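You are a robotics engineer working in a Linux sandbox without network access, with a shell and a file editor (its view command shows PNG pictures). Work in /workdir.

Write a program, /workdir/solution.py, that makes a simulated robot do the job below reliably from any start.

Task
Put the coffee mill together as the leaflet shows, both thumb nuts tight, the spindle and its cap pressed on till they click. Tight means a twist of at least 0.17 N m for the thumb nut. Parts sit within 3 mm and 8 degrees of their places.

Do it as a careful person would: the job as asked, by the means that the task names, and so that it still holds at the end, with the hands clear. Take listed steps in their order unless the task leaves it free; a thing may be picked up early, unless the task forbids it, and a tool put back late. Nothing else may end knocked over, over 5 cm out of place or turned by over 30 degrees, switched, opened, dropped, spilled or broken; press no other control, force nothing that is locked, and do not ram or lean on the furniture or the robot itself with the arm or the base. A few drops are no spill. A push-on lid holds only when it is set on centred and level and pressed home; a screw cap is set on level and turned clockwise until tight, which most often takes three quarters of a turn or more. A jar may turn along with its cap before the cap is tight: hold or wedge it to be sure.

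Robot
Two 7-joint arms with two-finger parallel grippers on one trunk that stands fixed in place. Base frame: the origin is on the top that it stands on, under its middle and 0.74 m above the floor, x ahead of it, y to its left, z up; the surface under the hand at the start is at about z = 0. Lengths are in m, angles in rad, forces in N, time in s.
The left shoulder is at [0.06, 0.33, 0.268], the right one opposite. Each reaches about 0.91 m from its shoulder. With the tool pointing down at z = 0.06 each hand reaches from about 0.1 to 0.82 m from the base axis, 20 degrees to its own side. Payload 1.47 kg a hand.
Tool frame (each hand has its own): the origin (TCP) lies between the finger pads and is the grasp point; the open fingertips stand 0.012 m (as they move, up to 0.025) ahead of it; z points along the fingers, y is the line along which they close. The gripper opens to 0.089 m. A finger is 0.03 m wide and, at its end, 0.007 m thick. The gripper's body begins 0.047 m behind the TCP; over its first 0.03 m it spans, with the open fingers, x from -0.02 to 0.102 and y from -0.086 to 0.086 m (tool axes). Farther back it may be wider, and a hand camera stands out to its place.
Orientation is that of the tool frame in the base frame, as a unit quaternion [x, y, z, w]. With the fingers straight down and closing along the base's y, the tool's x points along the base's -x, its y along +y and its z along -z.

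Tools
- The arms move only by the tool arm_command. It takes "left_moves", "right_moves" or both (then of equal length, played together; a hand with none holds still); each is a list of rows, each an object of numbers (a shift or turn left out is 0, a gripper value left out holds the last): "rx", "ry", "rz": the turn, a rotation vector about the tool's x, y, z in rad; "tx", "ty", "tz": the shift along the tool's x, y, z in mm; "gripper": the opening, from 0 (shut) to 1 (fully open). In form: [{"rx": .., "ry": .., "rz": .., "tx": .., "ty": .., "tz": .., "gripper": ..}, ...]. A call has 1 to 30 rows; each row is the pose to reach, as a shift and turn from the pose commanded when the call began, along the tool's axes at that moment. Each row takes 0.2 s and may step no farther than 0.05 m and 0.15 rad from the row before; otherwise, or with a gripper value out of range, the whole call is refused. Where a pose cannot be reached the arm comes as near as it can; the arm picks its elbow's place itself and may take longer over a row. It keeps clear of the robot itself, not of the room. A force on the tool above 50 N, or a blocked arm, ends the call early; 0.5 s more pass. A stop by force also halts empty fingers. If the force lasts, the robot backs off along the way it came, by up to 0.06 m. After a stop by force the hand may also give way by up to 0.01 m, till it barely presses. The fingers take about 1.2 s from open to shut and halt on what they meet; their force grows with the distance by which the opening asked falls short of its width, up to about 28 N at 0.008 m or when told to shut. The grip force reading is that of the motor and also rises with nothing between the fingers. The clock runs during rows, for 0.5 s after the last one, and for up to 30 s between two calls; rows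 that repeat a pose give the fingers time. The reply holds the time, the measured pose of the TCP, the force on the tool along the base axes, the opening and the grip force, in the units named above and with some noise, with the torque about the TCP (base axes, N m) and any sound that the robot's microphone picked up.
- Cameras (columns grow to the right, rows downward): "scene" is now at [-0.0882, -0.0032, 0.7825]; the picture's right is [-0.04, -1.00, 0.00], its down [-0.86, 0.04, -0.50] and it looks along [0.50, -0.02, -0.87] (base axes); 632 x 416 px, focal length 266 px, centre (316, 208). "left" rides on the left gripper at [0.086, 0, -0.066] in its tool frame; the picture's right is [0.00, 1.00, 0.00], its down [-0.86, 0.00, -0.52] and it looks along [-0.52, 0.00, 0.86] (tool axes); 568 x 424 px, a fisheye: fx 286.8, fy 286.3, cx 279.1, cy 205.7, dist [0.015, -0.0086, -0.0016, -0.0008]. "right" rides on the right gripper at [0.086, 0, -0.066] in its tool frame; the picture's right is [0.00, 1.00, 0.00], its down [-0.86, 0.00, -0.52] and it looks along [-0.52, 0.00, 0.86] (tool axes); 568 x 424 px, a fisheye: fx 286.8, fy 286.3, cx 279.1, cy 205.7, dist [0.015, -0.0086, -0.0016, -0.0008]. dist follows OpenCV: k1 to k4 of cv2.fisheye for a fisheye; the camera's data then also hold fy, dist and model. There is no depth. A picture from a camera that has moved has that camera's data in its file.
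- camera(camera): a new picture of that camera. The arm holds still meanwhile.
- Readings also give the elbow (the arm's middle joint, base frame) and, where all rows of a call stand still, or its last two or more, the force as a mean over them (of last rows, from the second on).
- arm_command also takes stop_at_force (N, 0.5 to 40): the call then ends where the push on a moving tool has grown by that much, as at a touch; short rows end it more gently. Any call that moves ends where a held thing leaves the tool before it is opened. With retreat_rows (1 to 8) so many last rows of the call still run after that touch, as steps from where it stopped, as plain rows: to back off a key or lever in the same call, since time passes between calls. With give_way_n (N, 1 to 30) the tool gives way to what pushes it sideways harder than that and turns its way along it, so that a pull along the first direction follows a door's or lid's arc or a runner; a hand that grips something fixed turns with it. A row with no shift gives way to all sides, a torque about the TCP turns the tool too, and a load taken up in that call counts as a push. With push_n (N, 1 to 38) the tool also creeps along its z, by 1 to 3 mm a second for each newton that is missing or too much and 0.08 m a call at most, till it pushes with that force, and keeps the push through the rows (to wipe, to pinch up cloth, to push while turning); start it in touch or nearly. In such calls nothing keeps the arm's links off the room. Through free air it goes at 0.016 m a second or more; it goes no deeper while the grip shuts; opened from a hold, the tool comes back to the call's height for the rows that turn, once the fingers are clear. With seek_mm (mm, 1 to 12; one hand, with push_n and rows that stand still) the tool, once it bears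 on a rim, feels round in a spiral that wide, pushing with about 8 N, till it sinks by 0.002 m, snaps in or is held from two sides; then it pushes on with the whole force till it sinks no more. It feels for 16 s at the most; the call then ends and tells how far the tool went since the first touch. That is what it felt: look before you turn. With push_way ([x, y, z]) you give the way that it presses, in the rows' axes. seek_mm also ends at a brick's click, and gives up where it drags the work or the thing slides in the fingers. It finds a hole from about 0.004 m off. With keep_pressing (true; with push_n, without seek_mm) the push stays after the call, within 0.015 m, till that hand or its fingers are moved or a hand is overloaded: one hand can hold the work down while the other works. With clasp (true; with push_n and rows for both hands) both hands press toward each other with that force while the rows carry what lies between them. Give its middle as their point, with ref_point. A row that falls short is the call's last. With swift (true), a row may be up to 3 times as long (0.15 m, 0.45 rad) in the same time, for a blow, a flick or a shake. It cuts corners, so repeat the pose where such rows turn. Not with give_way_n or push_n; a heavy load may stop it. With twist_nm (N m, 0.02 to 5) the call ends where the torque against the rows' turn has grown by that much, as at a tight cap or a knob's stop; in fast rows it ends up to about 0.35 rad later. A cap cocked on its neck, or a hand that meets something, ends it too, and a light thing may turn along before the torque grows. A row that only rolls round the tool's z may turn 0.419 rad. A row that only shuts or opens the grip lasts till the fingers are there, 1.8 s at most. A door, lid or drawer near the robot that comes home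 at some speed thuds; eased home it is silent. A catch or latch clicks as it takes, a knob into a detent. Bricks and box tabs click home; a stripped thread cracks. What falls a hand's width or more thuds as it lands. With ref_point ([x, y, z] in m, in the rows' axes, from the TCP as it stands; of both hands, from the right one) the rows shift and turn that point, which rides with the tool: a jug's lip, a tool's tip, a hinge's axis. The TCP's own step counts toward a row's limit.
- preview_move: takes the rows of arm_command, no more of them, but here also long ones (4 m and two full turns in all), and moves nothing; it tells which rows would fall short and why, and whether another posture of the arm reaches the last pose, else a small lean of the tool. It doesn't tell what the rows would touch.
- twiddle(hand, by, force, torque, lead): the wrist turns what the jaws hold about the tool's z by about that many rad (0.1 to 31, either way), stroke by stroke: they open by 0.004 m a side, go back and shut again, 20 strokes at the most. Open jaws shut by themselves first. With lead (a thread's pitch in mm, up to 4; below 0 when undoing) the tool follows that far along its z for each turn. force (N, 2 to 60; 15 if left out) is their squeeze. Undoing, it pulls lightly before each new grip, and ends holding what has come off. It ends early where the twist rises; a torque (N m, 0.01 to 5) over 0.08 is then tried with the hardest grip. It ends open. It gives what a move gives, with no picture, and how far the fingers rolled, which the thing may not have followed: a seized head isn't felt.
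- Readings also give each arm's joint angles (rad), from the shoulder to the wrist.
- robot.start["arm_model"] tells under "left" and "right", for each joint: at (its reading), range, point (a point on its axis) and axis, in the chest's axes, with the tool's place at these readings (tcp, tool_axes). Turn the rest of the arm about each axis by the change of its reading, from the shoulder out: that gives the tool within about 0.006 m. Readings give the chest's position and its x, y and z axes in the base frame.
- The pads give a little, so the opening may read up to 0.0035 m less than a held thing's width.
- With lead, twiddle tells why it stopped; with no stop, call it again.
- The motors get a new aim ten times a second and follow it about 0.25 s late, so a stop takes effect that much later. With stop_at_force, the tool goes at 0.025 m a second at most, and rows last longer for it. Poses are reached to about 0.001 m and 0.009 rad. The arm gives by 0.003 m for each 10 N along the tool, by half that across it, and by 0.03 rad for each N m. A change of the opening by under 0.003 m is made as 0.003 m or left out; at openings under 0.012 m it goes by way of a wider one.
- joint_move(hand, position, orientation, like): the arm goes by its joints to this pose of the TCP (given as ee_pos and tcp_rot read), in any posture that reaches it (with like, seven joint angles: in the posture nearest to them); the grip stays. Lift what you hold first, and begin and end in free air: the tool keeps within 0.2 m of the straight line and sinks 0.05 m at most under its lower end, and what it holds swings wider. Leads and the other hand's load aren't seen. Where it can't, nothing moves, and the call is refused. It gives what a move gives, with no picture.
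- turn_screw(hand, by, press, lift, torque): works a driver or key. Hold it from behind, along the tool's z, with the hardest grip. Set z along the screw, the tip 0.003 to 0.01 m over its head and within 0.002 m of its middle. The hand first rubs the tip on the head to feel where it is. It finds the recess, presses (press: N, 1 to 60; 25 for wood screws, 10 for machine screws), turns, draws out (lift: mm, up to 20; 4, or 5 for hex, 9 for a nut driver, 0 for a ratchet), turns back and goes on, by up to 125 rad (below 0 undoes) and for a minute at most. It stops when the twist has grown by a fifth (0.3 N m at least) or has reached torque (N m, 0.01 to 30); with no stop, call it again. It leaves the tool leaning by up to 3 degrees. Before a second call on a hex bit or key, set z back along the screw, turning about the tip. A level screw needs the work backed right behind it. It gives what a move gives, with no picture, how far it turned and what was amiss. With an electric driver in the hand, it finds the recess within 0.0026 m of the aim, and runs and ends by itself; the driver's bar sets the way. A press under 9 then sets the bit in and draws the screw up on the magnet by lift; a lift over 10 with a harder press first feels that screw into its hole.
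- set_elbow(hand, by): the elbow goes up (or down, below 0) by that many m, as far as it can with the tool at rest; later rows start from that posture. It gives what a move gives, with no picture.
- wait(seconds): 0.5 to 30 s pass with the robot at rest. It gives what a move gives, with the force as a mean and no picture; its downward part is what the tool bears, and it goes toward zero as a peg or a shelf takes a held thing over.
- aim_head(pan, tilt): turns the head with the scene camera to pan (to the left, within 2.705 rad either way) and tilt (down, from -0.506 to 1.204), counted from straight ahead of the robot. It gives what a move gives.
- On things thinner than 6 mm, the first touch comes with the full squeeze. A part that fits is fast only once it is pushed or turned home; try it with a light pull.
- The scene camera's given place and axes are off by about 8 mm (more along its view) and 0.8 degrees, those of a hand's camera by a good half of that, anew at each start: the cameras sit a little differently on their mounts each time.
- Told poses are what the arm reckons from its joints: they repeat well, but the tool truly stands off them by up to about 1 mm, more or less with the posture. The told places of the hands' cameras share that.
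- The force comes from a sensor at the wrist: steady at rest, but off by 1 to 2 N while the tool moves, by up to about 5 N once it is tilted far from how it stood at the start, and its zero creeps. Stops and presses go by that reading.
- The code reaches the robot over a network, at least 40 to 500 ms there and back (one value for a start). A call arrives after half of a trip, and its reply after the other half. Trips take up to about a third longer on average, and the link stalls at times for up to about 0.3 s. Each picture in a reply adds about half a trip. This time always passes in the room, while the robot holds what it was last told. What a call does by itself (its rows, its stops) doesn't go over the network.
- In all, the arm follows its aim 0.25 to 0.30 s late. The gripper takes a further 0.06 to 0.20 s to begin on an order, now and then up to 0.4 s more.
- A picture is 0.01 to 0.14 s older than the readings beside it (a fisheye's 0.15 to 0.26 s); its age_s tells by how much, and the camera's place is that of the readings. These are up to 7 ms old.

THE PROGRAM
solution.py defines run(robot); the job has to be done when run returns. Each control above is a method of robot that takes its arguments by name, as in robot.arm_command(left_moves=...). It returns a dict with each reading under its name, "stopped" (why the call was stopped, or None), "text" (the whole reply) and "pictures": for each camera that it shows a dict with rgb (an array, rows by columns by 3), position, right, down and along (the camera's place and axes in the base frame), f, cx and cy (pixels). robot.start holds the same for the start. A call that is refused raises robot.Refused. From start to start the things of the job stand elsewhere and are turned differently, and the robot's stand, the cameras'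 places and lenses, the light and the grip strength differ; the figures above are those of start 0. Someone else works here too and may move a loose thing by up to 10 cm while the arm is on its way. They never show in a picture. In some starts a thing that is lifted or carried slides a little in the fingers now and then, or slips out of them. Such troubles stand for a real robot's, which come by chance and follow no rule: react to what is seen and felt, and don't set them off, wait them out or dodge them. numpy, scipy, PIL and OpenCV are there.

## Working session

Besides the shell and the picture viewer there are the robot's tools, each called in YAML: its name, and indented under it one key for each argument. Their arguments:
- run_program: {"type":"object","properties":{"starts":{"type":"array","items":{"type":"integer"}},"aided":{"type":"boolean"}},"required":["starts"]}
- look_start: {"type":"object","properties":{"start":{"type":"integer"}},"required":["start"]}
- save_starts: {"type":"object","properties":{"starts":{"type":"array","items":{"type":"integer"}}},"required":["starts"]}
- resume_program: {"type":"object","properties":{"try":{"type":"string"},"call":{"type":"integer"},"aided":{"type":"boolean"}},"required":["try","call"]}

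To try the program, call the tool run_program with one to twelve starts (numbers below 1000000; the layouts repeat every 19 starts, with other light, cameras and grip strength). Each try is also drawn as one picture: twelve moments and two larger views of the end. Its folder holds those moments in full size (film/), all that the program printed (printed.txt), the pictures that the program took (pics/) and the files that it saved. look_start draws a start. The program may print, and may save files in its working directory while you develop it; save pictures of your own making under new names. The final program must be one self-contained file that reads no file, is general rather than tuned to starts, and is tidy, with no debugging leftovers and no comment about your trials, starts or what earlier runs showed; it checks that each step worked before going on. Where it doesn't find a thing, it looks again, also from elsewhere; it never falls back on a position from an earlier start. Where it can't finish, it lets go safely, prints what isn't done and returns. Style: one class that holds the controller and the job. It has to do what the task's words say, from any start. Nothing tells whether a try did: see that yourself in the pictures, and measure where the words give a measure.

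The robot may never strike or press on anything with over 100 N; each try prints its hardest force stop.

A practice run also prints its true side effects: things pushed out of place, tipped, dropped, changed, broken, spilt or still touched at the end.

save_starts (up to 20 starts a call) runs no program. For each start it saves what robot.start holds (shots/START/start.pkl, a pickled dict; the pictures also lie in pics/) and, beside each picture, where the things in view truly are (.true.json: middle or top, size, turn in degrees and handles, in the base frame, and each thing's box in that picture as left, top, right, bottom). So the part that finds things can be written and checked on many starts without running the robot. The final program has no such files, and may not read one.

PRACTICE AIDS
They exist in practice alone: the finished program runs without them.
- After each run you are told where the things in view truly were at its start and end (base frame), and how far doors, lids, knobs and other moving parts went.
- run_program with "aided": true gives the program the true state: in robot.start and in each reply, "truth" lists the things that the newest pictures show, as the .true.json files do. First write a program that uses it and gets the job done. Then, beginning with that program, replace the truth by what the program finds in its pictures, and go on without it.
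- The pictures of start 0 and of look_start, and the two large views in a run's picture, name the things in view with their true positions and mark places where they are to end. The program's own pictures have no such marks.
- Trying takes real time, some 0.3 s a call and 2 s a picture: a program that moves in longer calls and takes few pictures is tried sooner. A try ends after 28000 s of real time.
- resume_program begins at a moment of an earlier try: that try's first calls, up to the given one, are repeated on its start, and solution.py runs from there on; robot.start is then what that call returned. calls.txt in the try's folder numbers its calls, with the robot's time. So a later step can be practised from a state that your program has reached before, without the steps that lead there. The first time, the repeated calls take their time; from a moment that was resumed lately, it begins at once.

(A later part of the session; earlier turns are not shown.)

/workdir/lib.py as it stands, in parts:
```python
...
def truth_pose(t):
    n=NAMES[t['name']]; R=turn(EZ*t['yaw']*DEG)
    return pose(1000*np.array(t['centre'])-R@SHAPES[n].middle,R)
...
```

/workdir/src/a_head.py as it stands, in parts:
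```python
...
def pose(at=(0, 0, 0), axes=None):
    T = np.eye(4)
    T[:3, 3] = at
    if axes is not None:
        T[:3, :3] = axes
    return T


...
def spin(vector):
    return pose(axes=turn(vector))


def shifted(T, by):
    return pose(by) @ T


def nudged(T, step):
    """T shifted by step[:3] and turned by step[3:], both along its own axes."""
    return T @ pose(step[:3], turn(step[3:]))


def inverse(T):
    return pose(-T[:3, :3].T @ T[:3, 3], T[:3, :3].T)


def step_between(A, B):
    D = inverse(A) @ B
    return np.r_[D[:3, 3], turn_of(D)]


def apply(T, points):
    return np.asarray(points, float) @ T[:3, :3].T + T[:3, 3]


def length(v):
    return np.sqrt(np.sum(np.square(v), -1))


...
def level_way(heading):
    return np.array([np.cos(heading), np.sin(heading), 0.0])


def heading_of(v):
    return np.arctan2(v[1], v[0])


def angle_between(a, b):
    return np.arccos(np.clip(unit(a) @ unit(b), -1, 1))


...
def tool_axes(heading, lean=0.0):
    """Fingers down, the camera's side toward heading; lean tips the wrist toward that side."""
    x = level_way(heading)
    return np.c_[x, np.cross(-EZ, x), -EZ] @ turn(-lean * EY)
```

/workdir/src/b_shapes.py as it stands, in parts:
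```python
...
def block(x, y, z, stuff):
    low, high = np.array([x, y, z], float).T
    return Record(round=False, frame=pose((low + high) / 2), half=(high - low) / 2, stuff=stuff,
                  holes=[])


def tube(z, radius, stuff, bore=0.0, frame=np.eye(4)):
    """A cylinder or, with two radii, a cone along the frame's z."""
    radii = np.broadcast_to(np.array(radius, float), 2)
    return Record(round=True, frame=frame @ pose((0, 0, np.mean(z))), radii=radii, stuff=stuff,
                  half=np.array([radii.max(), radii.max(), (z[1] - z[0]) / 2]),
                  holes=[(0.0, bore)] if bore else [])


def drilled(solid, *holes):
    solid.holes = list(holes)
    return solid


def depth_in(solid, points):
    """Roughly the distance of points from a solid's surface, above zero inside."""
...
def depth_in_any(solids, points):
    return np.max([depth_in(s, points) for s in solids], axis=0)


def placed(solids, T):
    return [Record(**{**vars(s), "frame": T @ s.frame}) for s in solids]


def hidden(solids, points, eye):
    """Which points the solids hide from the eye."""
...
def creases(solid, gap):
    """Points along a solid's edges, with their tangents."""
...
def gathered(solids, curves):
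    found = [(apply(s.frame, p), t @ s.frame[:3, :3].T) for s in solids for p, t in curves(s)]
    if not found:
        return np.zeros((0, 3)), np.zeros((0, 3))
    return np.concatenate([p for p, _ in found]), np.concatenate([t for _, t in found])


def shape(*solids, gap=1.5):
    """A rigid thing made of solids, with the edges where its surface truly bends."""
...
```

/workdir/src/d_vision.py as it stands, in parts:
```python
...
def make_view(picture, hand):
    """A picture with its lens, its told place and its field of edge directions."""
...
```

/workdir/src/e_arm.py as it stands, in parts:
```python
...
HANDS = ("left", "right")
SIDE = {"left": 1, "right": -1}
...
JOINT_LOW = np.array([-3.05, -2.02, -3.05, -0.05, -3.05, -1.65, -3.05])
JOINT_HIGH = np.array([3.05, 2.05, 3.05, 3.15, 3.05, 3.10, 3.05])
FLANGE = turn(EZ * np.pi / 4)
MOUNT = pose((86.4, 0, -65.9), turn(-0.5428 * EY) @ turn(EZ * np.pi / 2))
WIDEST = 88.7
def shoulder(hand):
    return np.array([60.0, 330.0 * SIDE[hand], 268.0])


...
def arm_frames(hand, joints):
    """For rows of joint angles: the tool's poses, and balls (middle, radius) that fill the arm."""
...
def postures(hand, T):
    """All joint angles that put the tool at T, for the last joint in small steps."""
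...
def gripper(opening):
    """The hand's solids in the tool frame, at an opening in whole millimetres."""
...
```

View /workdir/v/room.png

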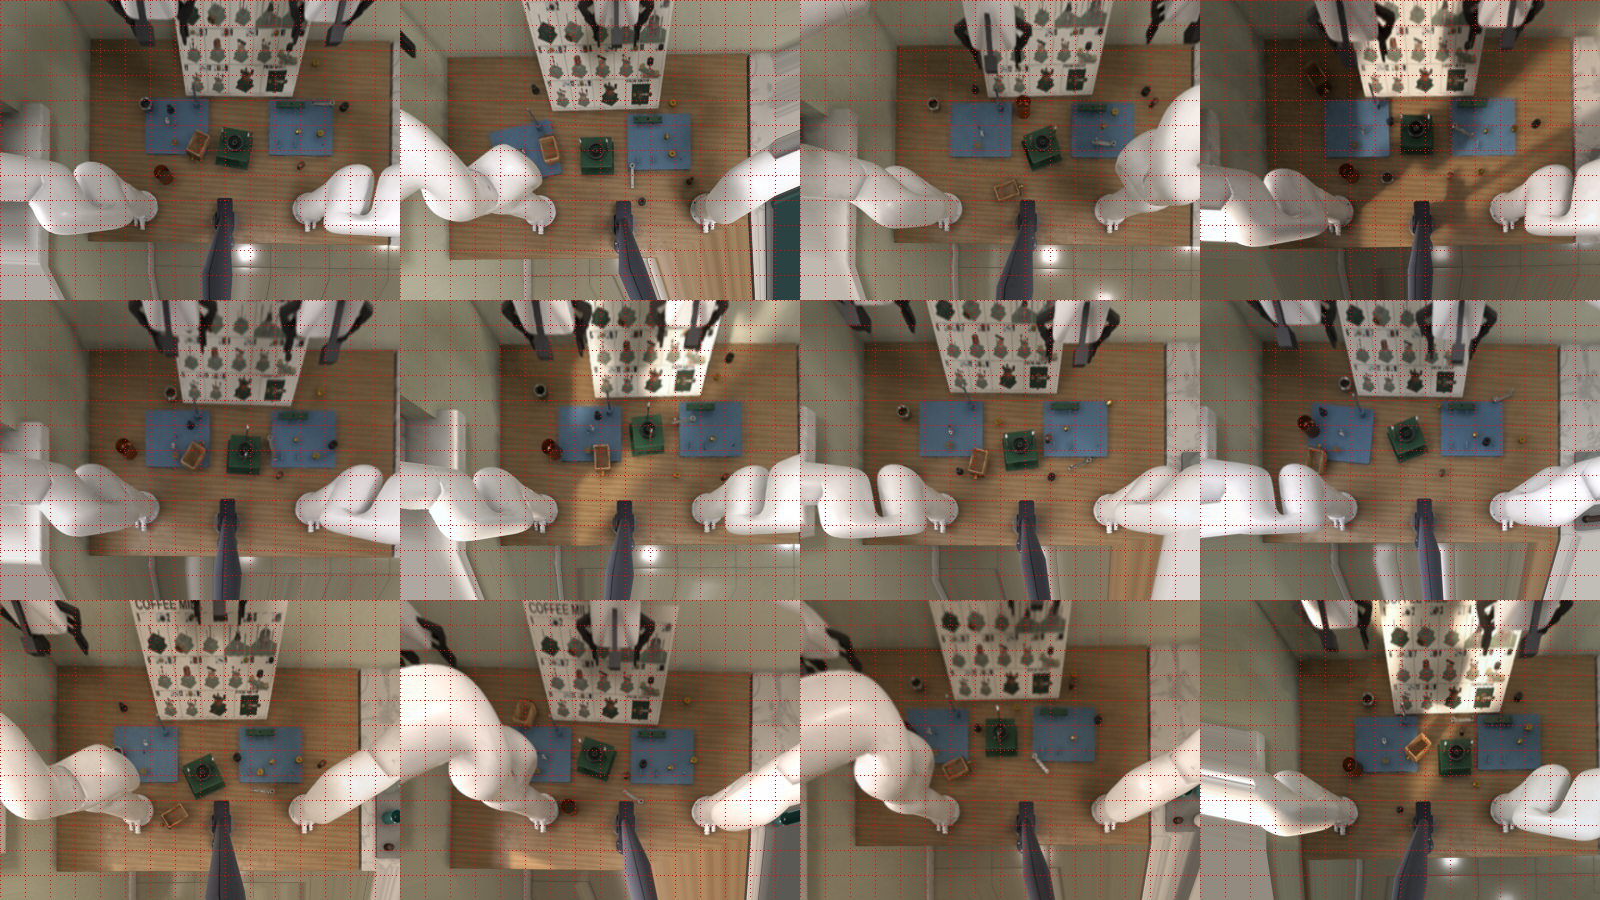

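```bash
cd /workdir; sed -i 's|FLANGE = turn(EZ \* np.pi / 4)|FLANGE = turn(EZ * 179.3 * DEG)|' src/e_arm.py
cat > src/c_parts.py <<'E'
# ---------------------------------------------------------------- the mill and what lies around it

POST = 44.4
KNOB = pose((0, 0, 17.5)) @ spin(EX * np.pi / 2)

# The case's x runs from post to post and its drawer opens toward -y. Each part's z points up as it
# is to sit, from its underside.
SHAPES = {
    "case": shape(
        block((-64.5, 64.5), (-64.5, 64.5), (0, 10), "green"),
        block((-52.6, -30), (-52, 52), (10, 52), "green"),
        block((30, 52.6), (-52, 52), (10, 52), "green"),
        block((-30, 30), (40, 52), (10, 52), "green"),
        block((-55.8, 55.8), (-55.8, 55.8), (52, 60), "green"),
        tube((60, 71), 31, "dark", bore=25),
        tube((60, 71), 8.8, "dark", bore=4.4),
        *[tube((60, 143), 2.7, "steel", frame=pose((x, 0, 0))) for x in (-POST, POST)], gap=3),
    "drawer": shape(
        block((-28, 28), (-42, 44), (0, 3.5), "wood"),
        block((-28, -24.7), (-42, 44), (3.5, 36.5), "wood"),
        block((24.7, 28), (-42, 44), (3.5, 36.5), "wood"),
        block((-24.7, 24.7), (40.7, 44), (3.5, 36.5), "wood"),
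        block((-24.7, 24.7), (-42, -38.7), (3.5, 36.5), "wood"),
        block((-29, 29), (-47, -42), (0, 38), "brown"),
        tube((47, 55.5), 3.4, "brass", frame=KNOB), tube((55.5, 64), 7.3, "brass", frame=KNOB), gap=3),
    "spindle": shape(tube((0, 110), 3.6, "steel"), gap=2),
    "cone": shape(tube((0, 14.7), (15, 9.3), "dark", bore=4.6), tube((14.7, 23.8), 9.2, "dark", bore=4.6)),
    "ring": shape(tube((0, 23.8), 23.8, "steel", bore=18.7), gap=2),
    "spring": shape(tube((0, 22), 6.9, "steel", bore=4.9)),
    "washer": shape(tube((0, 3.6), 11.8, "brass", bore=4.8)),
    "hopper": shape(tube((0, 14), 30.1, "copper", bore=24.6), tube((14, 50), 30.1, "copper", bore=28.3), gap=2.5),
    "bridge": shape(drilled(block((-56.3, 56.3), (-12, 12), (0, 6.8), "green"),
                            (-POST, 3.7), (0, 4.6), (POST, 3.7)), gap=2),
    "nut": shape(tube((0, 4), 6.5, "brass", bore=3.4), tube((4, 14), 12.1, "brass", bore=3.4)),
    "collar": shape(tube((0, 17.6), 14.9, "dark", bore=4.6)),
    "crank": shape(tube((0, 11.8), 9.9, "steel", bore=4.4), block((8, 82.6), (-5, 5), (3, 5.5), "steel"),
                   tube((5.5, 25), 2.7, "steel", frame=pose((76.5, 0, 0))), gap=2),
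    "cap": shape(tube((0, 10.6), 8.55, "brass"), tube((10.6, 13.2), 6.5, "brass"),
                 tube((13.2, 16.8), (8.55, 5.5), "brass")),
    "grip": shape(tube((0, 12), (9.5, 8.4), "brown", bore=3.3), tube((12, 23.3), (8.4, 12.25), "brown"),
                  tube((23.3, 30.2), 12.25, "brown"), tube((30.2, 35), (12.25, 7), "brown")),
}


E
cat > src/f_space.py <<'E'
# ---------------------------------------------------------------- keeping clear

def skin(solids, gap):
    """Points on solids, near enough to each other to show where they meet others."""
    def curves(s):
        yield from creases(s, gap)
        if s.round:
            a = np.linspace(0, 2 * np.pi, max(6, int(2 * np.pi * s.half[0] / gap)), endpoint=False)
            for z in np.arange(gap - s.half[2], s.half[2], gap):
                ring = np.c_[np.cos(a), np.sin(a), 0 * a] * np.interp(z, [-s.half[2], s.half[2]], s.radii)
                yield ring + z * EZ, ring
        else:
            corners = np.array(list(itertools.product((-1, 1), repeat=3))) * s.half
            yield corners, corners
    return gathered(solids, curves)[0]


def body(solids, gap=5.0):
    points = skin(solids, gap)
    return Record(solids=list(solids), points=points, low=points.min(0), high=points.max(0))


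def moved(thing, T):
    points = apply(T, thing.points)
    return Record(solids=placed(thing.solids, T), points=points, low=points.min(0), high=points.max(0))


@lru_cache(None)
def part_body(kind):
    return body(SHAPES[kind].solids)


@lru_cache(None)
def hand_body(opening):
    return body(gripper(opening), 9.0)


def clearance(thing, poses, obstacles, enough=25.0):
    """The least gap, up to enough, between a body at any of the poses and the obstacles."""
    points = np.concatenate([apply(T, thing.points) for T in poses])
    low, high = points.min(0) - enough, points.max(0) + enough
    gap, near = enough, []
    for o in obstacles:
        if np.all(o.low < high) and np.all(o.high > low):
            close = points[np.all((points > o.low - enough) & (points < o.high + enough), 1)]
            if len(close):
                gap = min(gap, -depth_in_any(o.solids, close).max())
            near.append(o.points[np.all((o.points > low) & (o.points < high), 1)])
    if near and gap > 0:
        near = np.concatenate(near)
        near = np.concatenate([apply(inverse(T), near) for T in poses])
        near = near[np.all((near > thing.low - enough) & (near < thing.high + enough), 1)]
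        if len(near):
            gap = min(gap, -depth_in_any(thing.solids, near).max())
    return gap


def between(A, B, share):
    return nudged(A, share * step_between(A, B))


def line(A, B, gap=12.0):
    """Poses along the straight way from A to B."""
    step = step_between(A, B)
    count = int(max(length(step[:3]), 100 * length(step[3:])) / gap) + 2
    return [nudged(A, share * step) for share in np.linspace(0, 1, count)]


FRAME = [body([tube((0, 345), 68, "robot", frame=pose(shoulder(h) * [1, 1, 0]))], 30) for h in HANDS]
FRAME.append(body([tube((0, 14), 52, "robot", frame=pose((0, 0, 0))),
                   block((-70, 45), (-28, 28), (0, 800), "robot")], 15))


E
cat > src/g_motion.py <<'E'
class Trouble(Exception):
    """A step did not go as it should."""


class MillAssembler:
    """Drives the robot and puts the coffee mill together."""

    def __init__(self, robot):
        self.robot = robot
        self.now = robot.start
        self.mount = dict.fromkeys(HANDS, MOUNT)
        self.room = self.walls(far=620, left=480)
        self.fixtures = [body([block((-100, 900), (-900, 900), (0, 160), "unknown")], 200)]
        self.case = None
        self.loose = []
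        self.built = {}
        self.held = dict.fromkeys(HANDS)

    # ------------------------------------------------------------ readings and plain moves

    def call(self, control, **arguments):
        reply = getattr(self.robot, control)(**arguments)
        if "left_ee_pos" in reply:
            self.now = reply
        return reply

    def tool(self, hand):
        return pose(1000 * np.array(self.now[hand + "_ee_pos"]),
                    Rotation.from_quat(self.now[hand + "_tcp_rot"]).as_matrix())

    def joints(self, hand):
        return np.array(self.now[hand + "_joint angles"])

    def opening(self, hand):
        return 1000 * self.now[hand + "_opening"]

    def force(self, hand):
        return np.array(self.now[hand + "_ft_force"])

    def play(self, hand, steps, **options):
        rows = [dict(zip(("tx", "ty", "tz", "rx", "ry", "rz"), map(float, s))) for s in steps]
        return self.call("arm_command", **{hand + "_moves": rows}, **options)

    def glide(self, hand, goal, pace=35.0, **options):
        """Moves straight to goal by pace millimetres a row; tells whether nothing stopped it."""
        while True:
            step = step_between(self.tool(hand), goal)
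            count = int(np.ceil(max(length(step[:3]) / pace, length(step[3:]) / 0.12, 1)))
            reply = self.play(hand, [step * k / count for k in range(1, min(count, 30) + 1)], **options)
            nearer = length(step_between(self.tool(hand), goal)) < length(step) - 1
            if reply["stopped"] or count <= 30 or not nearer:
                return not reply["stopped"]

    def is_at(self, hand, goal, within=3.0):
        step = step_between(self.tool(hand), goal)
        return length(step[:3]) < within and length(step[3:]) < 0.03

    def set_fingers(self, hand, opening):
        share = float(np.clip(opening / WIDEST, 0, 1))
        return self.call("arm_command", **{hand + "_moves": [{"gripper": share}]})

    # ------------------------------------------------------------ ways through the room

    @staticmethod
    def walls(far, left):
        return [body([block(x, y, z, "room")], 2000) for x, y, z in (
            ((-900, 1500), (-1500, 1500), (-300, 0)),
            ((far, 1500), (-1500, 1500), (0, 1500)),
            ((-900, 1500), (left, 1500), (0, 1500)),
            ((-900, 1500), (-1500, left - 1280), (0, 1500)))]

    def mill(self, without=()):
        """The case and the parts on it, as obstacles."""
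        if self.case is None:
            return []
        return [moved(part_body("case"), self.case)] + [
            moved(part_body(part.kind), self.case @ part.pose)
            for name, part in self.built.items() if name not in without]

    def obstacles(self, hand, without=()):
        other = HANDS[1 - HANDS.index(hand)]
        _, balls, radii = arm_frames(other, self.joints(other))
        arm = body([block((-r, r), (-r, r), (-r, r), "robot") for r in 0.9 * radii], 60)
        arm = body([placed([s], pose(at))[0] for s, at in zip(arm.solids, balls[0])], 60)
        return [*self.room, *self.fixtures, *FRAME, *self.mill(), arm,
                moved(hand_body(round(self.opening(other))), self.tool(other)),
                *[moved(part_body(p.kind), p.pose) for p in self.loose if not any(p is w for w in without)]]

    def arm_is_clear(self, hand, joints, obstacles):
        """Which rows of joint angles keep the arm off the obstacles and off its own foot."""
        _, balls, radii = arm_frames(hand, joints)
        own = FRAME[HANDS.index(hand)]
        clear = np.all(depth_in_any(own.solids, balls[:, 4:]) < -radii[4:], 1)
        low, high = balls.min((0, 1)) - 90, balls.max((0, 1)) + 90
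        for o in obstacles:
            if o is not own and np.all(o.low < high) and np.all(o.high > low):
                clear &= np.all(depth_in_any(o.solids, balls) < -radii - 8, 1)
        return clear

    def posture(self, hand, poses, obstacles):
        """The best joint angles at the first pose from which the arm can go on through the others.

        Gives them with their awkwardness, or None.
        """
        later = cost = None
        for T in poses[::-1]:
            q = postures(hand, T)
            q = q[self.arm_is_clear(hand, q, obstacles)] if len(q) else q
            if not len(q):
                return None
            tight = np.maximum(0, 0.45 - np.minimum(q - JOINT_LOW, JOINT_HIGH - q))
            own = 0.5 * q[:, 2] ** 2 + 0.25 * q[:, 4] ** 2 + 12 * (tight ** 2).sum(1) + 1.5 * (q[:, 5] < 0)
            own = own / len(poses)
            if later is not None:
                change = length(q[:, None] - later)
                own += np.min(np.where(change < 1.3, 0.3 * change ** 2 + cost, np.inf), 1)
            later, cost = q, own
        best = np.argmin(cost + 0.02 * length(later - self.joints(hand)))
        return Record(joints=later[best], cost=cost[best]) if np.isfinite(cost[best]) else None

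    def gap_along(self, hand, poses, obstacles, enough=25.0):
        """The least clearance of the hand and what it holds at these poses."""
        gap = clearance(hand_body(round(self.opening(hand))), poses, obstacles, enough)
        part = self.held[hand]
        if part:
            gap = min(gap, clearance(part_body(part.kind), [T @ part.hold for T in poses], obstacles, enough))
        return gap

    def swing_to(self, hand, goal, joints, obstacles):
        """Goes by the joints, if that way is clear."""
        start = self.joints(hand)
        way = np.linspace(start, joints, int(np.abs(joints - start).max() / 0.08) + 3)
        if (not self.arm_is_clear(hand, way[1:], obstacles).all()
                or self.gap_along(hand, arm_frames(hand, way)[0], obstacles, 15) < 15):
            return False
        try:
            reply = self.call("joint_move", hand=hand, position=(goal[:3, 3] / 1000).tolist(),
                              orientation=Rotation.from_matrix(goal[:3, :3]).as_quat().tolist(),
                              like=joints.tolist())
        except self.robot.Refused:
            return False
        if reply["stopped"]:
            raise Trouble("the arm met something on its way")
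        return True

    def travel(self, hand, goal, then=()):
        """Takes the hand over everything to goal, in a posture that also suits the poses after it."""
        obstacles = self.obstacles(hand)
        for detour in (False, True):
            if detour:
                self.cross(hand, self.rest_pose(hand), (), obstacles)
            if self.cross(hand, goal, then, obstacles):
                return
        raise Trouble("no way for the arm")

    def cross(self, hand, goal, then, obstacles):
        """Rises no more than it must, swings across and comes down."""
        here = self.tool(hand)
        for height in (0, 100, 140, 180, 220, 260, 300, 350):
            start, end = (shifted(T, EZ * max(0, height - T[2, 3])) for T in (here, goal))
            if min(self.gap_along(hand, [T], obstacles, 16) for T in (start, end)) < 16:
                continue
            plan = self.posture(hand, [*line(end, goal, 80)[:-1], goal, *then], obstacles)
            if plan is None:
                continue
            if start[2, 3] > self.tool(hand)[2, 3] + 3:
                self.glide(hand, start)
            if self.swing_to(hand, end, plan.joints, obstacles):
                if end[2, 3] > goal[2, 3] and not self.glide(hand, goal):
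                    raise Trouble("the hand met something on its way down")
                return self.is_at(hand, goal, 6)
        return False

    @staticmethod
    def rest_pose(hand):
        return pose((310, 325 * SIDE[hand], 300), tool_axes(-SIDE[hand] * np.pi / 2))

    def park(self, hand):
        if not self.is_at(hand, self.rest_pose(hand), 10):
            self.travel(hand, self.rest_pose(hand))

    # ------------------------------------------------------------ taking pictures

    def look(self, hand):
        self.call("wait", seconds=0.5)
        view = make_view(self.call("camera", camera=hand)["pictures"][hand], hand)
        view.tool = self.tool(hand)
        view.camera = view.tool @ self.mount[hand]
        view.blinds = placed(gripper(round(self.opening(hand))), view.tool)
        del view.blinds[1:5]
        return view

    def vantage(self, hand, target, distance, heading, slant, apart=(), subject=()):
        """A tool pose from which the camera sees target, as near as may be to the wished direction.

        heading is the side of the target on which the camera stands and slant its angle from
        straight above; apart lists directions that have been looked from already.
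        """
        obstacles = self.obstacles(hand)
        screens = [s for o in self.obstacles(hand, subject)[len(self.room):] for s in o.solids
                   if s.stuff != "unknown" and depth_in(s, target) < -12]
        options = []
        for turned, tipped, far in itertools.product(np.arange(-180, 180, 20) * DEG,
                                                     np.array([0, -15, 15, -30]) * DEG, (1, 1.2, 1.5, 2)):
            way = np.sin(slant + tipped) * level_way(heading + turned) + np.cos(slant + tipped) * EZ
            alike = sum(max(0, 0.7 - angle_between(way, other)) for other in apart)
            cost = 0.5 * abs(turned) + 2 * abs(tipped) + 3 * (far - 1) + 8 * alike
            options.append((cost, way * distance * far, tool_axes(heading + turned, slant + tipped - 31 * DEG)))
        best = None
        for cost, offset, axes in sorted(options, key=lambda o: o[0]):
            if best and cost > best[0]:
                break
            T = pose(target + offset - axes @ MOUNT[:3, 3], axes)
            if self.gap_along(hand, [T, shifted(T, 40 * EZ), shifted(T, 90 * EZ)], obstacles, 17) < 17:
                continue
            plan = self.posture(hand, [T], obstacles)
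            if plan and not hidden(screens, target[None], target + offset)[0]:
                if best is None or cost + plan.cost < best[0]:
                    best = cost + plan.cost, T
        if best is None:
            raise Trouble("no place to look from")
        return best[1]

    def look_at(self, hand, target, distance, heading, slant=31 * DEG, earlier=(), subject=()):
        target = np.asarray(target, float)
        apart = [view.camera[:3, 3] - target for view in earlier]
        self.travel(hand, self.vantage(hand, target, distance, heading, slant, apart, subject))
        return self.look(hand)

E
cat > devrun.py <<'E'
from lib import *
import traceback
class Rec:
    """wraps a robot: logs calls, keeps pictures with the readings"""
    def __init__(s,robot): s._r=robot; s.start=robot.start; s.Refused=robot.Refused; s.last=robot.start; s.shots=[]; s.n=0; s.truth={}; s.log=open('log.txt','w'); s.tag=''; s._t(robot.start)
    def _t(s,r):
        if r.get('truth'): s.latest=r['truth']
    def __getattr__(s,name):
        def f(**k):
            try: r=getattr(s._r,name)(**k)
            except s.Refused as e:
                print('REFUSED',name,str(e)[:200],file=s.log,flush=True); raise
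            s.n+=1; s._t(r)
            if 'left_ee_pos' in r: s.last=r
            h=k.get('hand') or k.get('camera') or ('left' if 'left_moves' in k else 'right' if 'right_moves' in k else None)
            if name=='camera':
                p=dict(r['pictures'][k['camera']]); p.update(hand=k['camera'],now={a:b for a,b in s.last.items() if a not in('pictures','text','truth')},truth=r.get('truth'),n=s.n,tag=s.tag)
                s.shots.append(p); print(s.n,'camera',h,'shot',len(s.shots)-1,file=s.log,flush=True)
            elif name!='wait' and h:
                ex=[l for l in r['text'].split('\n') if not l.startswith(('left_','right_','chest','head','time_s','right joints','left joints'))]
                opt={a:b for a,b in k.items() if not a.endswith('_moves') and a not in('hand','position','orientation','like')}
                if h+'_moves' in k: opt['rows']=len(k[h+'_moves']); opt['last']={a:round(b,2) for a,b in k[h+'_moves'][-1].items() if abs(b)>.005 or a=='gripper'}
                if 'left_ee_pos' in r: print(s.n,f"t={r['time_s']}",name,h,opt,'p',np.round(np.array(r[h+'_ee_pos'])*1000,1).tolist(),'F',r[h+'_ft_force'],'M',r[h+'_moment'],'o',round(r[h+'_opening']*1000,1),'g',r[h+'_gripper_force'],' '.join(ex)[:400],file=s.log,flush=True)
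                else: print(s.n,name,h,r['text'][:300],file=s.log,flush=True)
            return r
        return f
    def save(s):
        for p in s.shots: p['png']=cv2.imencode('.png',p.pop('rgb'))[1]
        pickle.dump(s.shots,open('shots.pkl','wb'))
def load_shots(path):
    S=pickle.load(open(path+'/shots.pkl','rb'))
    for p in S:
        if 'png' in p: p['rgb']=cv2.imdecode(p['png'],1)
    return S
def shot_view(p,mount=None):
    h=p['hand']; v=make_view(p,h)
    if h=='scene': v.camera=v.told; return v
    n=p['now']; v.tool=pose(1000*np.array(n[h+'_ee_pos']),Rotation.from_quat(n[h+'_tcp_rot']).as_matrix())
    v.camera=v.tool@(MOUNT if mount is None else mount[h]); v.blinds=placed(gripper(round(1000*n[h+'_opening'])),v.tool); del v.blinds[1:5]
    return v
E
cat > solution.py <<'E'
import os; os.environ['OPENBLAS_NUM_THREADS']='1'
import sys; sys.path.insert(0,'/workdir')
from devrun import *
def run(robot):
    rec=Rec(robot); m=MillAssembler(rec); t0=time.process_time()
    try:
        m.room=m.walls(far=640,left=520)
        for h in HANDS:
            T=m.tool(h); m.glide(h,pose((min(T[0,3],380),np.clip(T[1,3],-330,330),320),T[:3,:3]))
        for h in HANDS: m.park(h)
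        m.call('aim_head',pan=0,tilt=1.08); m.call('wait',seconds=.5); r=m.call('camera',camera='scene')
        c=[t for t in r['truth'] if t['name']=='coffee mill case'][0]; C=truth_pose(c)
        for h in HANDS:
            s=SIDE[h]; rec.tag='case'; vs=[]
            for k,(hd,sl) in enumerate(((-100,35),(0,20),(100,35),(170,45))):
                vs.append(m.look_at(h,C[:3,3]+60*EZ,250,heading_of(C[:3,3]-shoulder(h))+hd*DEG,sl*DEG,earlier=vs))
            rec.tag='survey'
            for x,y,hd in ((90,160,20),(300,130,0),(490,130,180),(500,380,180),(280,400,0)):
                m.look_at(h,(x,y*s,0),320,hd*DEG*s,12*DEG)
            m.park(h)
    except Exception: traceback.print_exc(file=sys.stdout)
    print('cpu',time.process_time()-t0)
    rec.save()
E
```

```text
(no output)
```

run_program:
  starts: [20]
  aided: true

```text
start 20: the program ran to its end; ended at 3 s after 2 calls; force stops 0; side effects: none; picture: runs/006_start20/film.png
truly, at the start (base frame, m): coffee mill case middle [0.266, 0.098, 0.072], turned -90.0 degrees; grounds box middle [0.3, 0.28, 0.027], turned 103.0 degrees; cone burr middle [0.541, 0.343, 0.012], turned -91.0 degrees; ring burr middle [0.285, 0.483, 0.02], turned -110.0 degrees; burr spring middle [0.296, 0.39, 0.019], turned -77.0 degrees; thrust washer middle [0.222, 0.374, 0.018], turned -77.0 degrees; copper hopper middle [0.163, 0.503, 0.03], turned 118.0 degrees; bridge bar middle [0.41, -0.1, 0.02], turned -90.0 degrees; grind collar middle [0.093, -0.075, 0.009], turned -59.0 degrees; crank arm middle [0.195, -0.038, 0.018], turned -179.0 degrees; crank grip middle [0.171, -0.263, 0.018], turned 172.0 degrees; mill spindle middle [0.387, 0.323, 0.063], turned -77.0 degrees; thumb nut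 middle [0.276, -0.193, 0.015], turned -32.0 degrees; thumb nut middle [0.48, -0.2, 0.007], turned -158.0 degrees; spindle cap middle [0.345, -0.173, 0.016], turned -80.0 degrees; coffee mill leaflet middle [0.558, 0.067, 0.133], turned -89.0 degrees
truly, at the end (base frame, m): coffee mill case middle [0.266, 0.098, 0.072], turned -90.0 degrees; grounds box middle [0.3, 0.28, 0.027], turned 103.0 degrees; cone burr middle [0.541, 0.343, 0.012], turned -91.0 degrees; ring burr middle [0.285, 0.483, 0.02], turned -110.0 degrees; burr spring middle [0.296, 0.39, 0.019], turned -77.0 degrees; thrust washer middle [0.222, 0.374, 0.018], turned -77.0 degrees; copper hopper middle [0.163, 0.503, 0.03], turned 118.0 degrees; bridge bar middle [0.41, -0.1, 0.02], turned -90.0 degrees; grind collar middle [0.093, -0.075, 0.009], turned -59.0 degrees; crank arm middle [0.195, -0.038, 0.018], turned -179.0 degrees; crank grip middle [0.171, -0.263, 0.018], turned 172.0 degrees; mill spindle middle [0.387, 0.323, 0.063], turned -77.0 degrees; thumb nut middle [0.276, -0.193, 0.015], turned -32.0 degrees; thumb nut middle [0.48, -0.2, 0.007], turned -158.0 degrees; spindle cap middle [0.345, -0.173, 0.016], turned -80.0 degrees; coffee mill leaflet middle [0.558, 0.067, 0.133], turned -89.0 degrees
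Traceback (most recent call last):
  File "solution.py", line 10, in run
    for h in HANDS: m.park(h)
                    ~~~~~~^^^
  File "/workdir/src/g_motion.py", line 180, in park
    self.travel(hand, self.rest_pose(hand))
    ~~~~~~~~~~~^^^^^^^^^^^^^^^^^^^^^^^^^^^^
  File "/workdir/src/g_motion.py", line 154, in travel
    raise Trouble("no way for the arm")
lib.Trouble: no way for the arm
cpu 0.04837716699999994
```

```bash
cd /workdir && ls -la && ls src runs && wc -l src/*.py *.py
```

```text
total 88
drwxr-xr-x  9 agent agent 4096 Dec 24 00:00 .
drwxr-xr-x 22 root  root  4096 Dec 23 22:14 ..
drwxr-xr-x  2 agent agent 4096 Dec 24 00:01 __pycache__
-rw-r--r--  1 agent agent 1443 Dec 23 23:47 camlib.py
-rw-r--r--  1 agent agent 2426 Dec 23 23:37 dev.py
-rw-r--r--  1 agent agent 2630 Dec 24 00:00 devrun.py
-rw-r--r--  1 agent agent 7132 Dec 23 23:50 dimfit.py
-rw-r--r--  1 agent agent 1667 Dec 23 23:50 lib.py
drwxr-xr-x  2 agent agent 4096 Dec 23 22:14 pics
drwxr-xr-x  7 agent agent 4096 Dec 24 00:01 runs
drwxr-xr-x 21 agent agent 4096 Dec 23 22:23 shots
-rw-r--r--  1 agent agent 1171 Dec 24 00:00 solution.py
drwxr-xr-x  2 agent agent 4096 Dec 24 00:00 src
drwxr-xr-x  3 agent agent 4096 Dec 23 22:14 start0
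-rw-r--r--  1 agent agent  749 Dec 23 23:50 t_dims.py
-rw-r--r--  1 agent agent 2035 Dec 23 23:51 t_dims2.py
-rw-r--r--  1 agent agent 1182 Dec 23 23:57 t_grip.py
-rw-r--r--  1 agent agent 1228 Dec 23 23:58 t_ik.py
-rw-r--r--  1 agent agent  680 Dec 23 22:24 tl.py
drwxr-xr-x  2 agent agent 4096 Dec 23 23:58 v
runs:
002_start1
003_start0
004_start0
005_start0
006_start20

src:
a_head.py
b_shapes.py
c_parts.py
d_vision.py
e_arm.py
f_space.py
g_motion.py
   92 src/a_head.py
  120 src/b_shapes.py
   44 src/c_parts.py
  116 src/d_vision.py
   95 src/e_arm.py
   73 src/f_space.py
  229 src/g_motion.py
   25 camlib.py
   45 dev.py
   40 devrun.py
   87 dimfit.py
   24 lib.py
   23 solution.py
   13 t_dims.py
   31 t_dims2.py
   19 t_grip.py
   22 t_ik.py
   15 tl.py
 1113 total
```

```bash
cd /workdir && cat src/a_head.py src/b_shapes.py src/c_parts.py
```

```text
import itertools
from functools import lru_cache
from types import SimpleNamespace as Record

import cv2
import numpy as np
from scipy import ndimage
from scipy.spatial.transform import Rotation

EX, EY, EZ = np.eye(3)
DEG = np.pi / 180


# ---------------------------------------------------------------- rigid motions

def pose(at=(0, 0, 0), axes=None):
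    T = np.eye(4)
    T[:3, 3] = at
    if axes is not None:
        T[:3, :3] = axes
    return T


def turn(vector):
    return Rotation.from_rotvec(np.asarray(vector, float)).as_matrix()


def turn_of(R):
    return Rotation.from_matrix(R[:3, :3]).as_rotvec()


def spin(vector):
    return pose(axes=turn(vector))


def shifted(T, by):
    return pose(by) @ T


def nudged(T, step):
    """T shifted by step[:3] and turned by step[3:], both along its own axes."""
    return T @ pose(step[:3], turn(step[3:]))


def inverse(T):
    return pose(-T[:3, :3].T @ T[:3, 3], T[:3, :3].T)


def step_between(A, B):
    D = inverse(A) @ B
    return np.r_[D[:3, 3], turn_of(D)]


def apply(T, points):
    return np.asarray(points, float) @ T[:3, :3].T + T[:3, 3]


def length(v):
    return np.sqrt(np.sum(np.square(v), -1))


def unit(v):
    v = np.asarray(v, float)
    return v / (length(v)[..., None] + 1e-12)


def level_way(heading):
    return np.array([np.cos(heading), np.sin(heading), 0.0])


def heading_of(v):
    return np.arctan2(v[1], v[0])


def angle_between(a, b):
    return np.arccos(np.clip(unit(a) @ unit(b), -1, 1))


def swing(a, b):
    """The least turn that takes direction a to direction b."""
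    axis = np.cross(a, b)
    if length(axis) < 1e-9:
        axis = np.cross(a, EX if abs(unit(a)[0]) < 0.9 else EY)
    return turn(unit(axis) * angle_between(a, b))


def tool_axes(heading, lean=0.0):
    """Fingers down, the camera's side toward heading; lean tips the wrist toward that side."""
    x = level_way(heading)
    return np.c_[x, np.cross(-EZ, x), -EZ] @ turn(-lean * EY)


# ---------------------------------------------------------------- shapes

def block(x, y, z, stuff):
    low, high = np.array([x, y, z], float).T
    return Record(round=False, frame=pose((low + high) / 2), half=(high - low) / 2, stuff=stuff,
                  holes=[])


def tube(z, radius, stuff, bore=0.0, frame=np.eye(4)):
    """A cylinder or, with two radii, a cone along the frame's z."""
    radii = np.broadcast_to(np.array(radius, float), 2)
    return Record(round=True, frame=frame @ pose((0, 0, np.mean(z))), radii=radii, stuff=stuff,
                  half=np.array([radii.max(), radii.max(), (z[1] - z[0]) / 2]),
                  holes=[(0.0, bore)] if bore else [])


def drilled(solid, *holes):
    solid.holes = list(holes)
    return solid


def depth_in(solid, points):
    """Roughly the distance of points from a solid's surface, above zero inside."""
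    x, y, z = np.moveaxis((points - solid.frame[:3, 3]) @ solid.frame[:3, :3], -1, 0)
    depth = solid.half[2] - np.abs(z)
    if solid.round:
        share = np.clip(z / (2 * solid.half[2]) + 0.5, 0, 1)
        radius = solid.radii[0] + share * (solid.radii[1] - solid.radii[0])
        depth = np.minimum(depth, radius - np.sqrt(x * x + y * y))
    else:
        depth = np.minimum(depth, np.minimum(solid.half[0] - np.abs(x), solid.half[1] - np.abs(y)))
    for at, bore in solid.holes:
        depth = np.minimum(depth, np.sqrt((x - at) ** 2 + y * y) - bore)
    return depth


def depth_in_any(solids, points):
    return np.max([depth_in(s, points) for s in solids], axis=0)


def placed(solids, T):
    return [Record(**{**vars(s), "frame": T @ s.frame}) for s in solids]


def hidden(solids, points, eye):
    """Which points the solids hide from the eye."""
    ways = unit(eye - points)
    out = np.zeros(len(points), bool)
    for s in solids:
        start = (points - s.frame[:3, 3]) @ s.frame[:3, :3]
        rate = ways @ s.frame[:3, :3] + 1e-9
        a, b = (-s.half - start) / rate, (s.half - start) / rate
        enter = np.maximum(np.minimum(a, b).max(1), 0.6)
        leave = np.minimum(np.maximum(a, b).min(1), length(eye - points))
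        k = np.flatnonzero((leave > enter) & ~out)
        if len(k):
            along = enter[k, None] + (leave - enter)[k, None] * np.linspace(0.02, 0.98, 16)
            probes = points[k, None] + along[..., None] * ways[k, None]
            out[k] = (depth_in(s, probes) > 0.12).any(1)
    return out


def creases(solid, gap):
    """Points along a solid's edges, with their tangents."""
    rims = [(at, bore, side) for at, bore in solid.holes for side in (-1, 1)]
    if solid.round:
        rims += [(0, solid.radii[0], -1), (0, solid.radii[1], 1)]
    for at, radius, side in rims:
        a = np.linspace(0, 2 * np.pi, max(16, int(2 * np.pi * radius / gap)), endpoint=False)
        yield (np.c_[at + radius * np.cos(a), radius * np.sin(a), 0 * a + side * solid.half[2]],
               np.c_[-np.sin(a), np.cos(a), 0 * a])
    if not solid.round:
        for axis, u, v in itertools.product(range(3), (-1, 1), (-1, 1)):
            n = max(1, int(2 * solid.half[axis] / gap))
            points = np.roll(np.c_[(np.arange(n) + 0.5) * 2 / n - 1, [u] * n, [v] * n], axis, 1)
            yield points * solid.half, np.tile(np.eye(3)[axis], (n, 1))


def flanks(solid, eye, gap):
    """Points along the two lines where a round solid's side turns away from the eye."""
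    x, y, z = apply(inverse(solid.frame), eye)
    slope = (solid.radii[1] - solid.radii[0]) / (2 * solid.half[2])
    cosine = (solid.radii.mean() + slope * z) / (np.hypot(x, y) + 1e-9)
    n = int(2 * solid.half[2] / gap + 0.5)
    if abs(cosine) < 0.98 and n:
        h = ((np.arange(n) + 0.5) * 2 / n - 1) * solid.half[2]
        for side in (-1, 1):
            out = level_way(np.arctan2(y, x) + side * np.arccos(cosine))
            yield (np.outer(solid.radii.mean() + slope * h, out) + np.outer(h, EZ),
                   np.tile(unit(slope * out + EZ), (n, 1)))


def gathered(solids, curves):
    found = [(apply(s.frame, p), t @ s.frame[:3, :3].T) for s in solids for p, t in curves(s)]
    if not found:
        return np.zeros((0, 3)), np.zeros((0, 3))
    return np.concatenate([p for p, _ in found]), np.concatenate([t for _, t in found])


def shape(*solids, gap=1.5):
    """A rigid thing made of solids, with the edges where its surface truly bends."""
    points, tangents = gathered(solids, lambda s: creases(s, gap))
    u = unit(np.cross(tangents, [0.31, 0.53, 0.79]))
    v = np.cross(tangents, u)
    a = np.linspace(0, 2 * np.pi, 24, endpoint=False)[:, None, None]
    filled = (depth_in_any(solids, points + 0.25 * (np.cos(a) * u + np.sin(a) * v)) > 0).mean(0)
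    keep = (filled < 0.43) | ((filled > 0.62) & (filled < 0.9))
    return Record(solids=solids, gap=gap, points=points[keep], tangents=tangents[keep],
                  round=all(s.round for s in solids),
                  middle=(points.min(0) + points.max(0)) / 2, hull=points)


def outline(thing, eye):
    """The edges of a thing that an eye, given in the thing's frame, can see."""
    side, along = gathered([s for s in thing.solids if s.round], lambda s: flanks(s, eye, thing.gap))
    points, tangents = np.r_[thing.points, side], np.r_[thing.tangents, along]
    seen = ~hidden(thing.solids, points, eye)
    return points[seen], tangents[seen]


# ---------------------------------------------------------------- the mill and what lies around it

POST = 44.4
KNOB = pose((0, 0, 17.5)) @ spin(EX * np.pi / 2)

# The case's x runs from post to post and its drawer opens toward -y. Each part's z points up as it
# is to sit, from its underside.
SHAPES = {
    "case": shape(
        block((-64.5, 64.5), (-64.5, 64.5), (0, 10), "green"),
        block((-52.6, -30), (-52, 52), (10, 52), "green"),
        block((30, 52.6), (-52, 52), (10, 52), "green"),
        block((-30, 30), (40, 52), (10, 52), "green"),
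        block((-55.8, 55.8), (-55.8, 55.8), (52, 60), "green"),
        tube((60, 71), 31, "dark", bore=25),
        tube((60, 71), 8.8, "dark", bore=4.4),
        *[tube((60, 143), 2.7, "steel", frame=pose((x, 0, 0))) for x in (-POST, POST)], gap=3),
    "drawer": shape(
        block((-28, 28), (-42, 44), (0, 3.5), "wood"),
        block((-28, -24.7), (-42, 44), (3.5, 36.5), "wood"),
        block((24.7, 28), (-42, 44), (3.5, 36.5), "wood"),
        block((-24.7, 24.7), (40.7, 44), (3.5, 36.5), "wood"),
        block((-24.7, 24.7), (-42, -38.7), (3.5, 36.5), "wood"),
        block((-29, 29), (-47, -42), (0, 38), "brown"),
        tube((47, 55.5), 3.4, "brass", frame=KNOB), tube((55.5, 64), 7.3, "brass", frame=KNOB), gap=3),
    "spindle": shape(tube((0, 110), 3.6, "steel"), gap=2),
    "cone": shape(tube((0, 14.7), (15, 9.3), "dark", bore=4.6), tube((14.7, 23.8), 9.2, "dark", bore=4.6)),
    "ring": shape(tube((0, 23.8), 23.8, "steel", bore=18.7), gap=2),
    "spring": shape(tube((0, 22), 6.9, "steel", bore=4.9)),
    "washer": shape(tube((0, 3.6), 11.8, "brass", bore=4.8)),
    "hopper": shape(tube((0, 14), 30.1, "copper", bore=24.6), tube((14, 50), 30.1, "copper", bore=28.3), gap=2.5),
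    "bridge": shape(drilled(block((-56.3, 56.3), (-12, 12), (0, 6.8), "green"),
                            (-POST, 3.7), (0, 4.6), (POST, 3.7)), gap=2),
    "nut": shape(tube((0, 4), 6.5, "brass", bore=3.4), tube((4, 14), 12.1, "brass", bore=3.4)),
    "collar": shape(tube((0, 17.6), 14.9, "dark", bore=4.6)),
    "crank": shape(tube((0, 11.8), 9.9, "steel", bore=4.4), block((8, 82.6), (-5, 5), (3, 5.5), "steel"),
                   tube((5.5, 25), 2.7, "steel", frame=pose((76.5, 0, 0))), gap=2),
    "cap": shape(tube((0, 10.6), 8.55, "brass"), tube((10.6, 13.2), 6.5, "brass"),
                 tube((13.2, 16.8), (8.55, 5.5), "brass")),
    "grip": shape(tube((0, 12), (9.5, 8.4), "brown", bore=3.3), tube((12, 23.3), (8.4, 12.25), "brown"),
                  tube((23.3, 30.2), 12.25, "brown"), tube((30.2, 35), (12.25, 7), "brown")),
}
```

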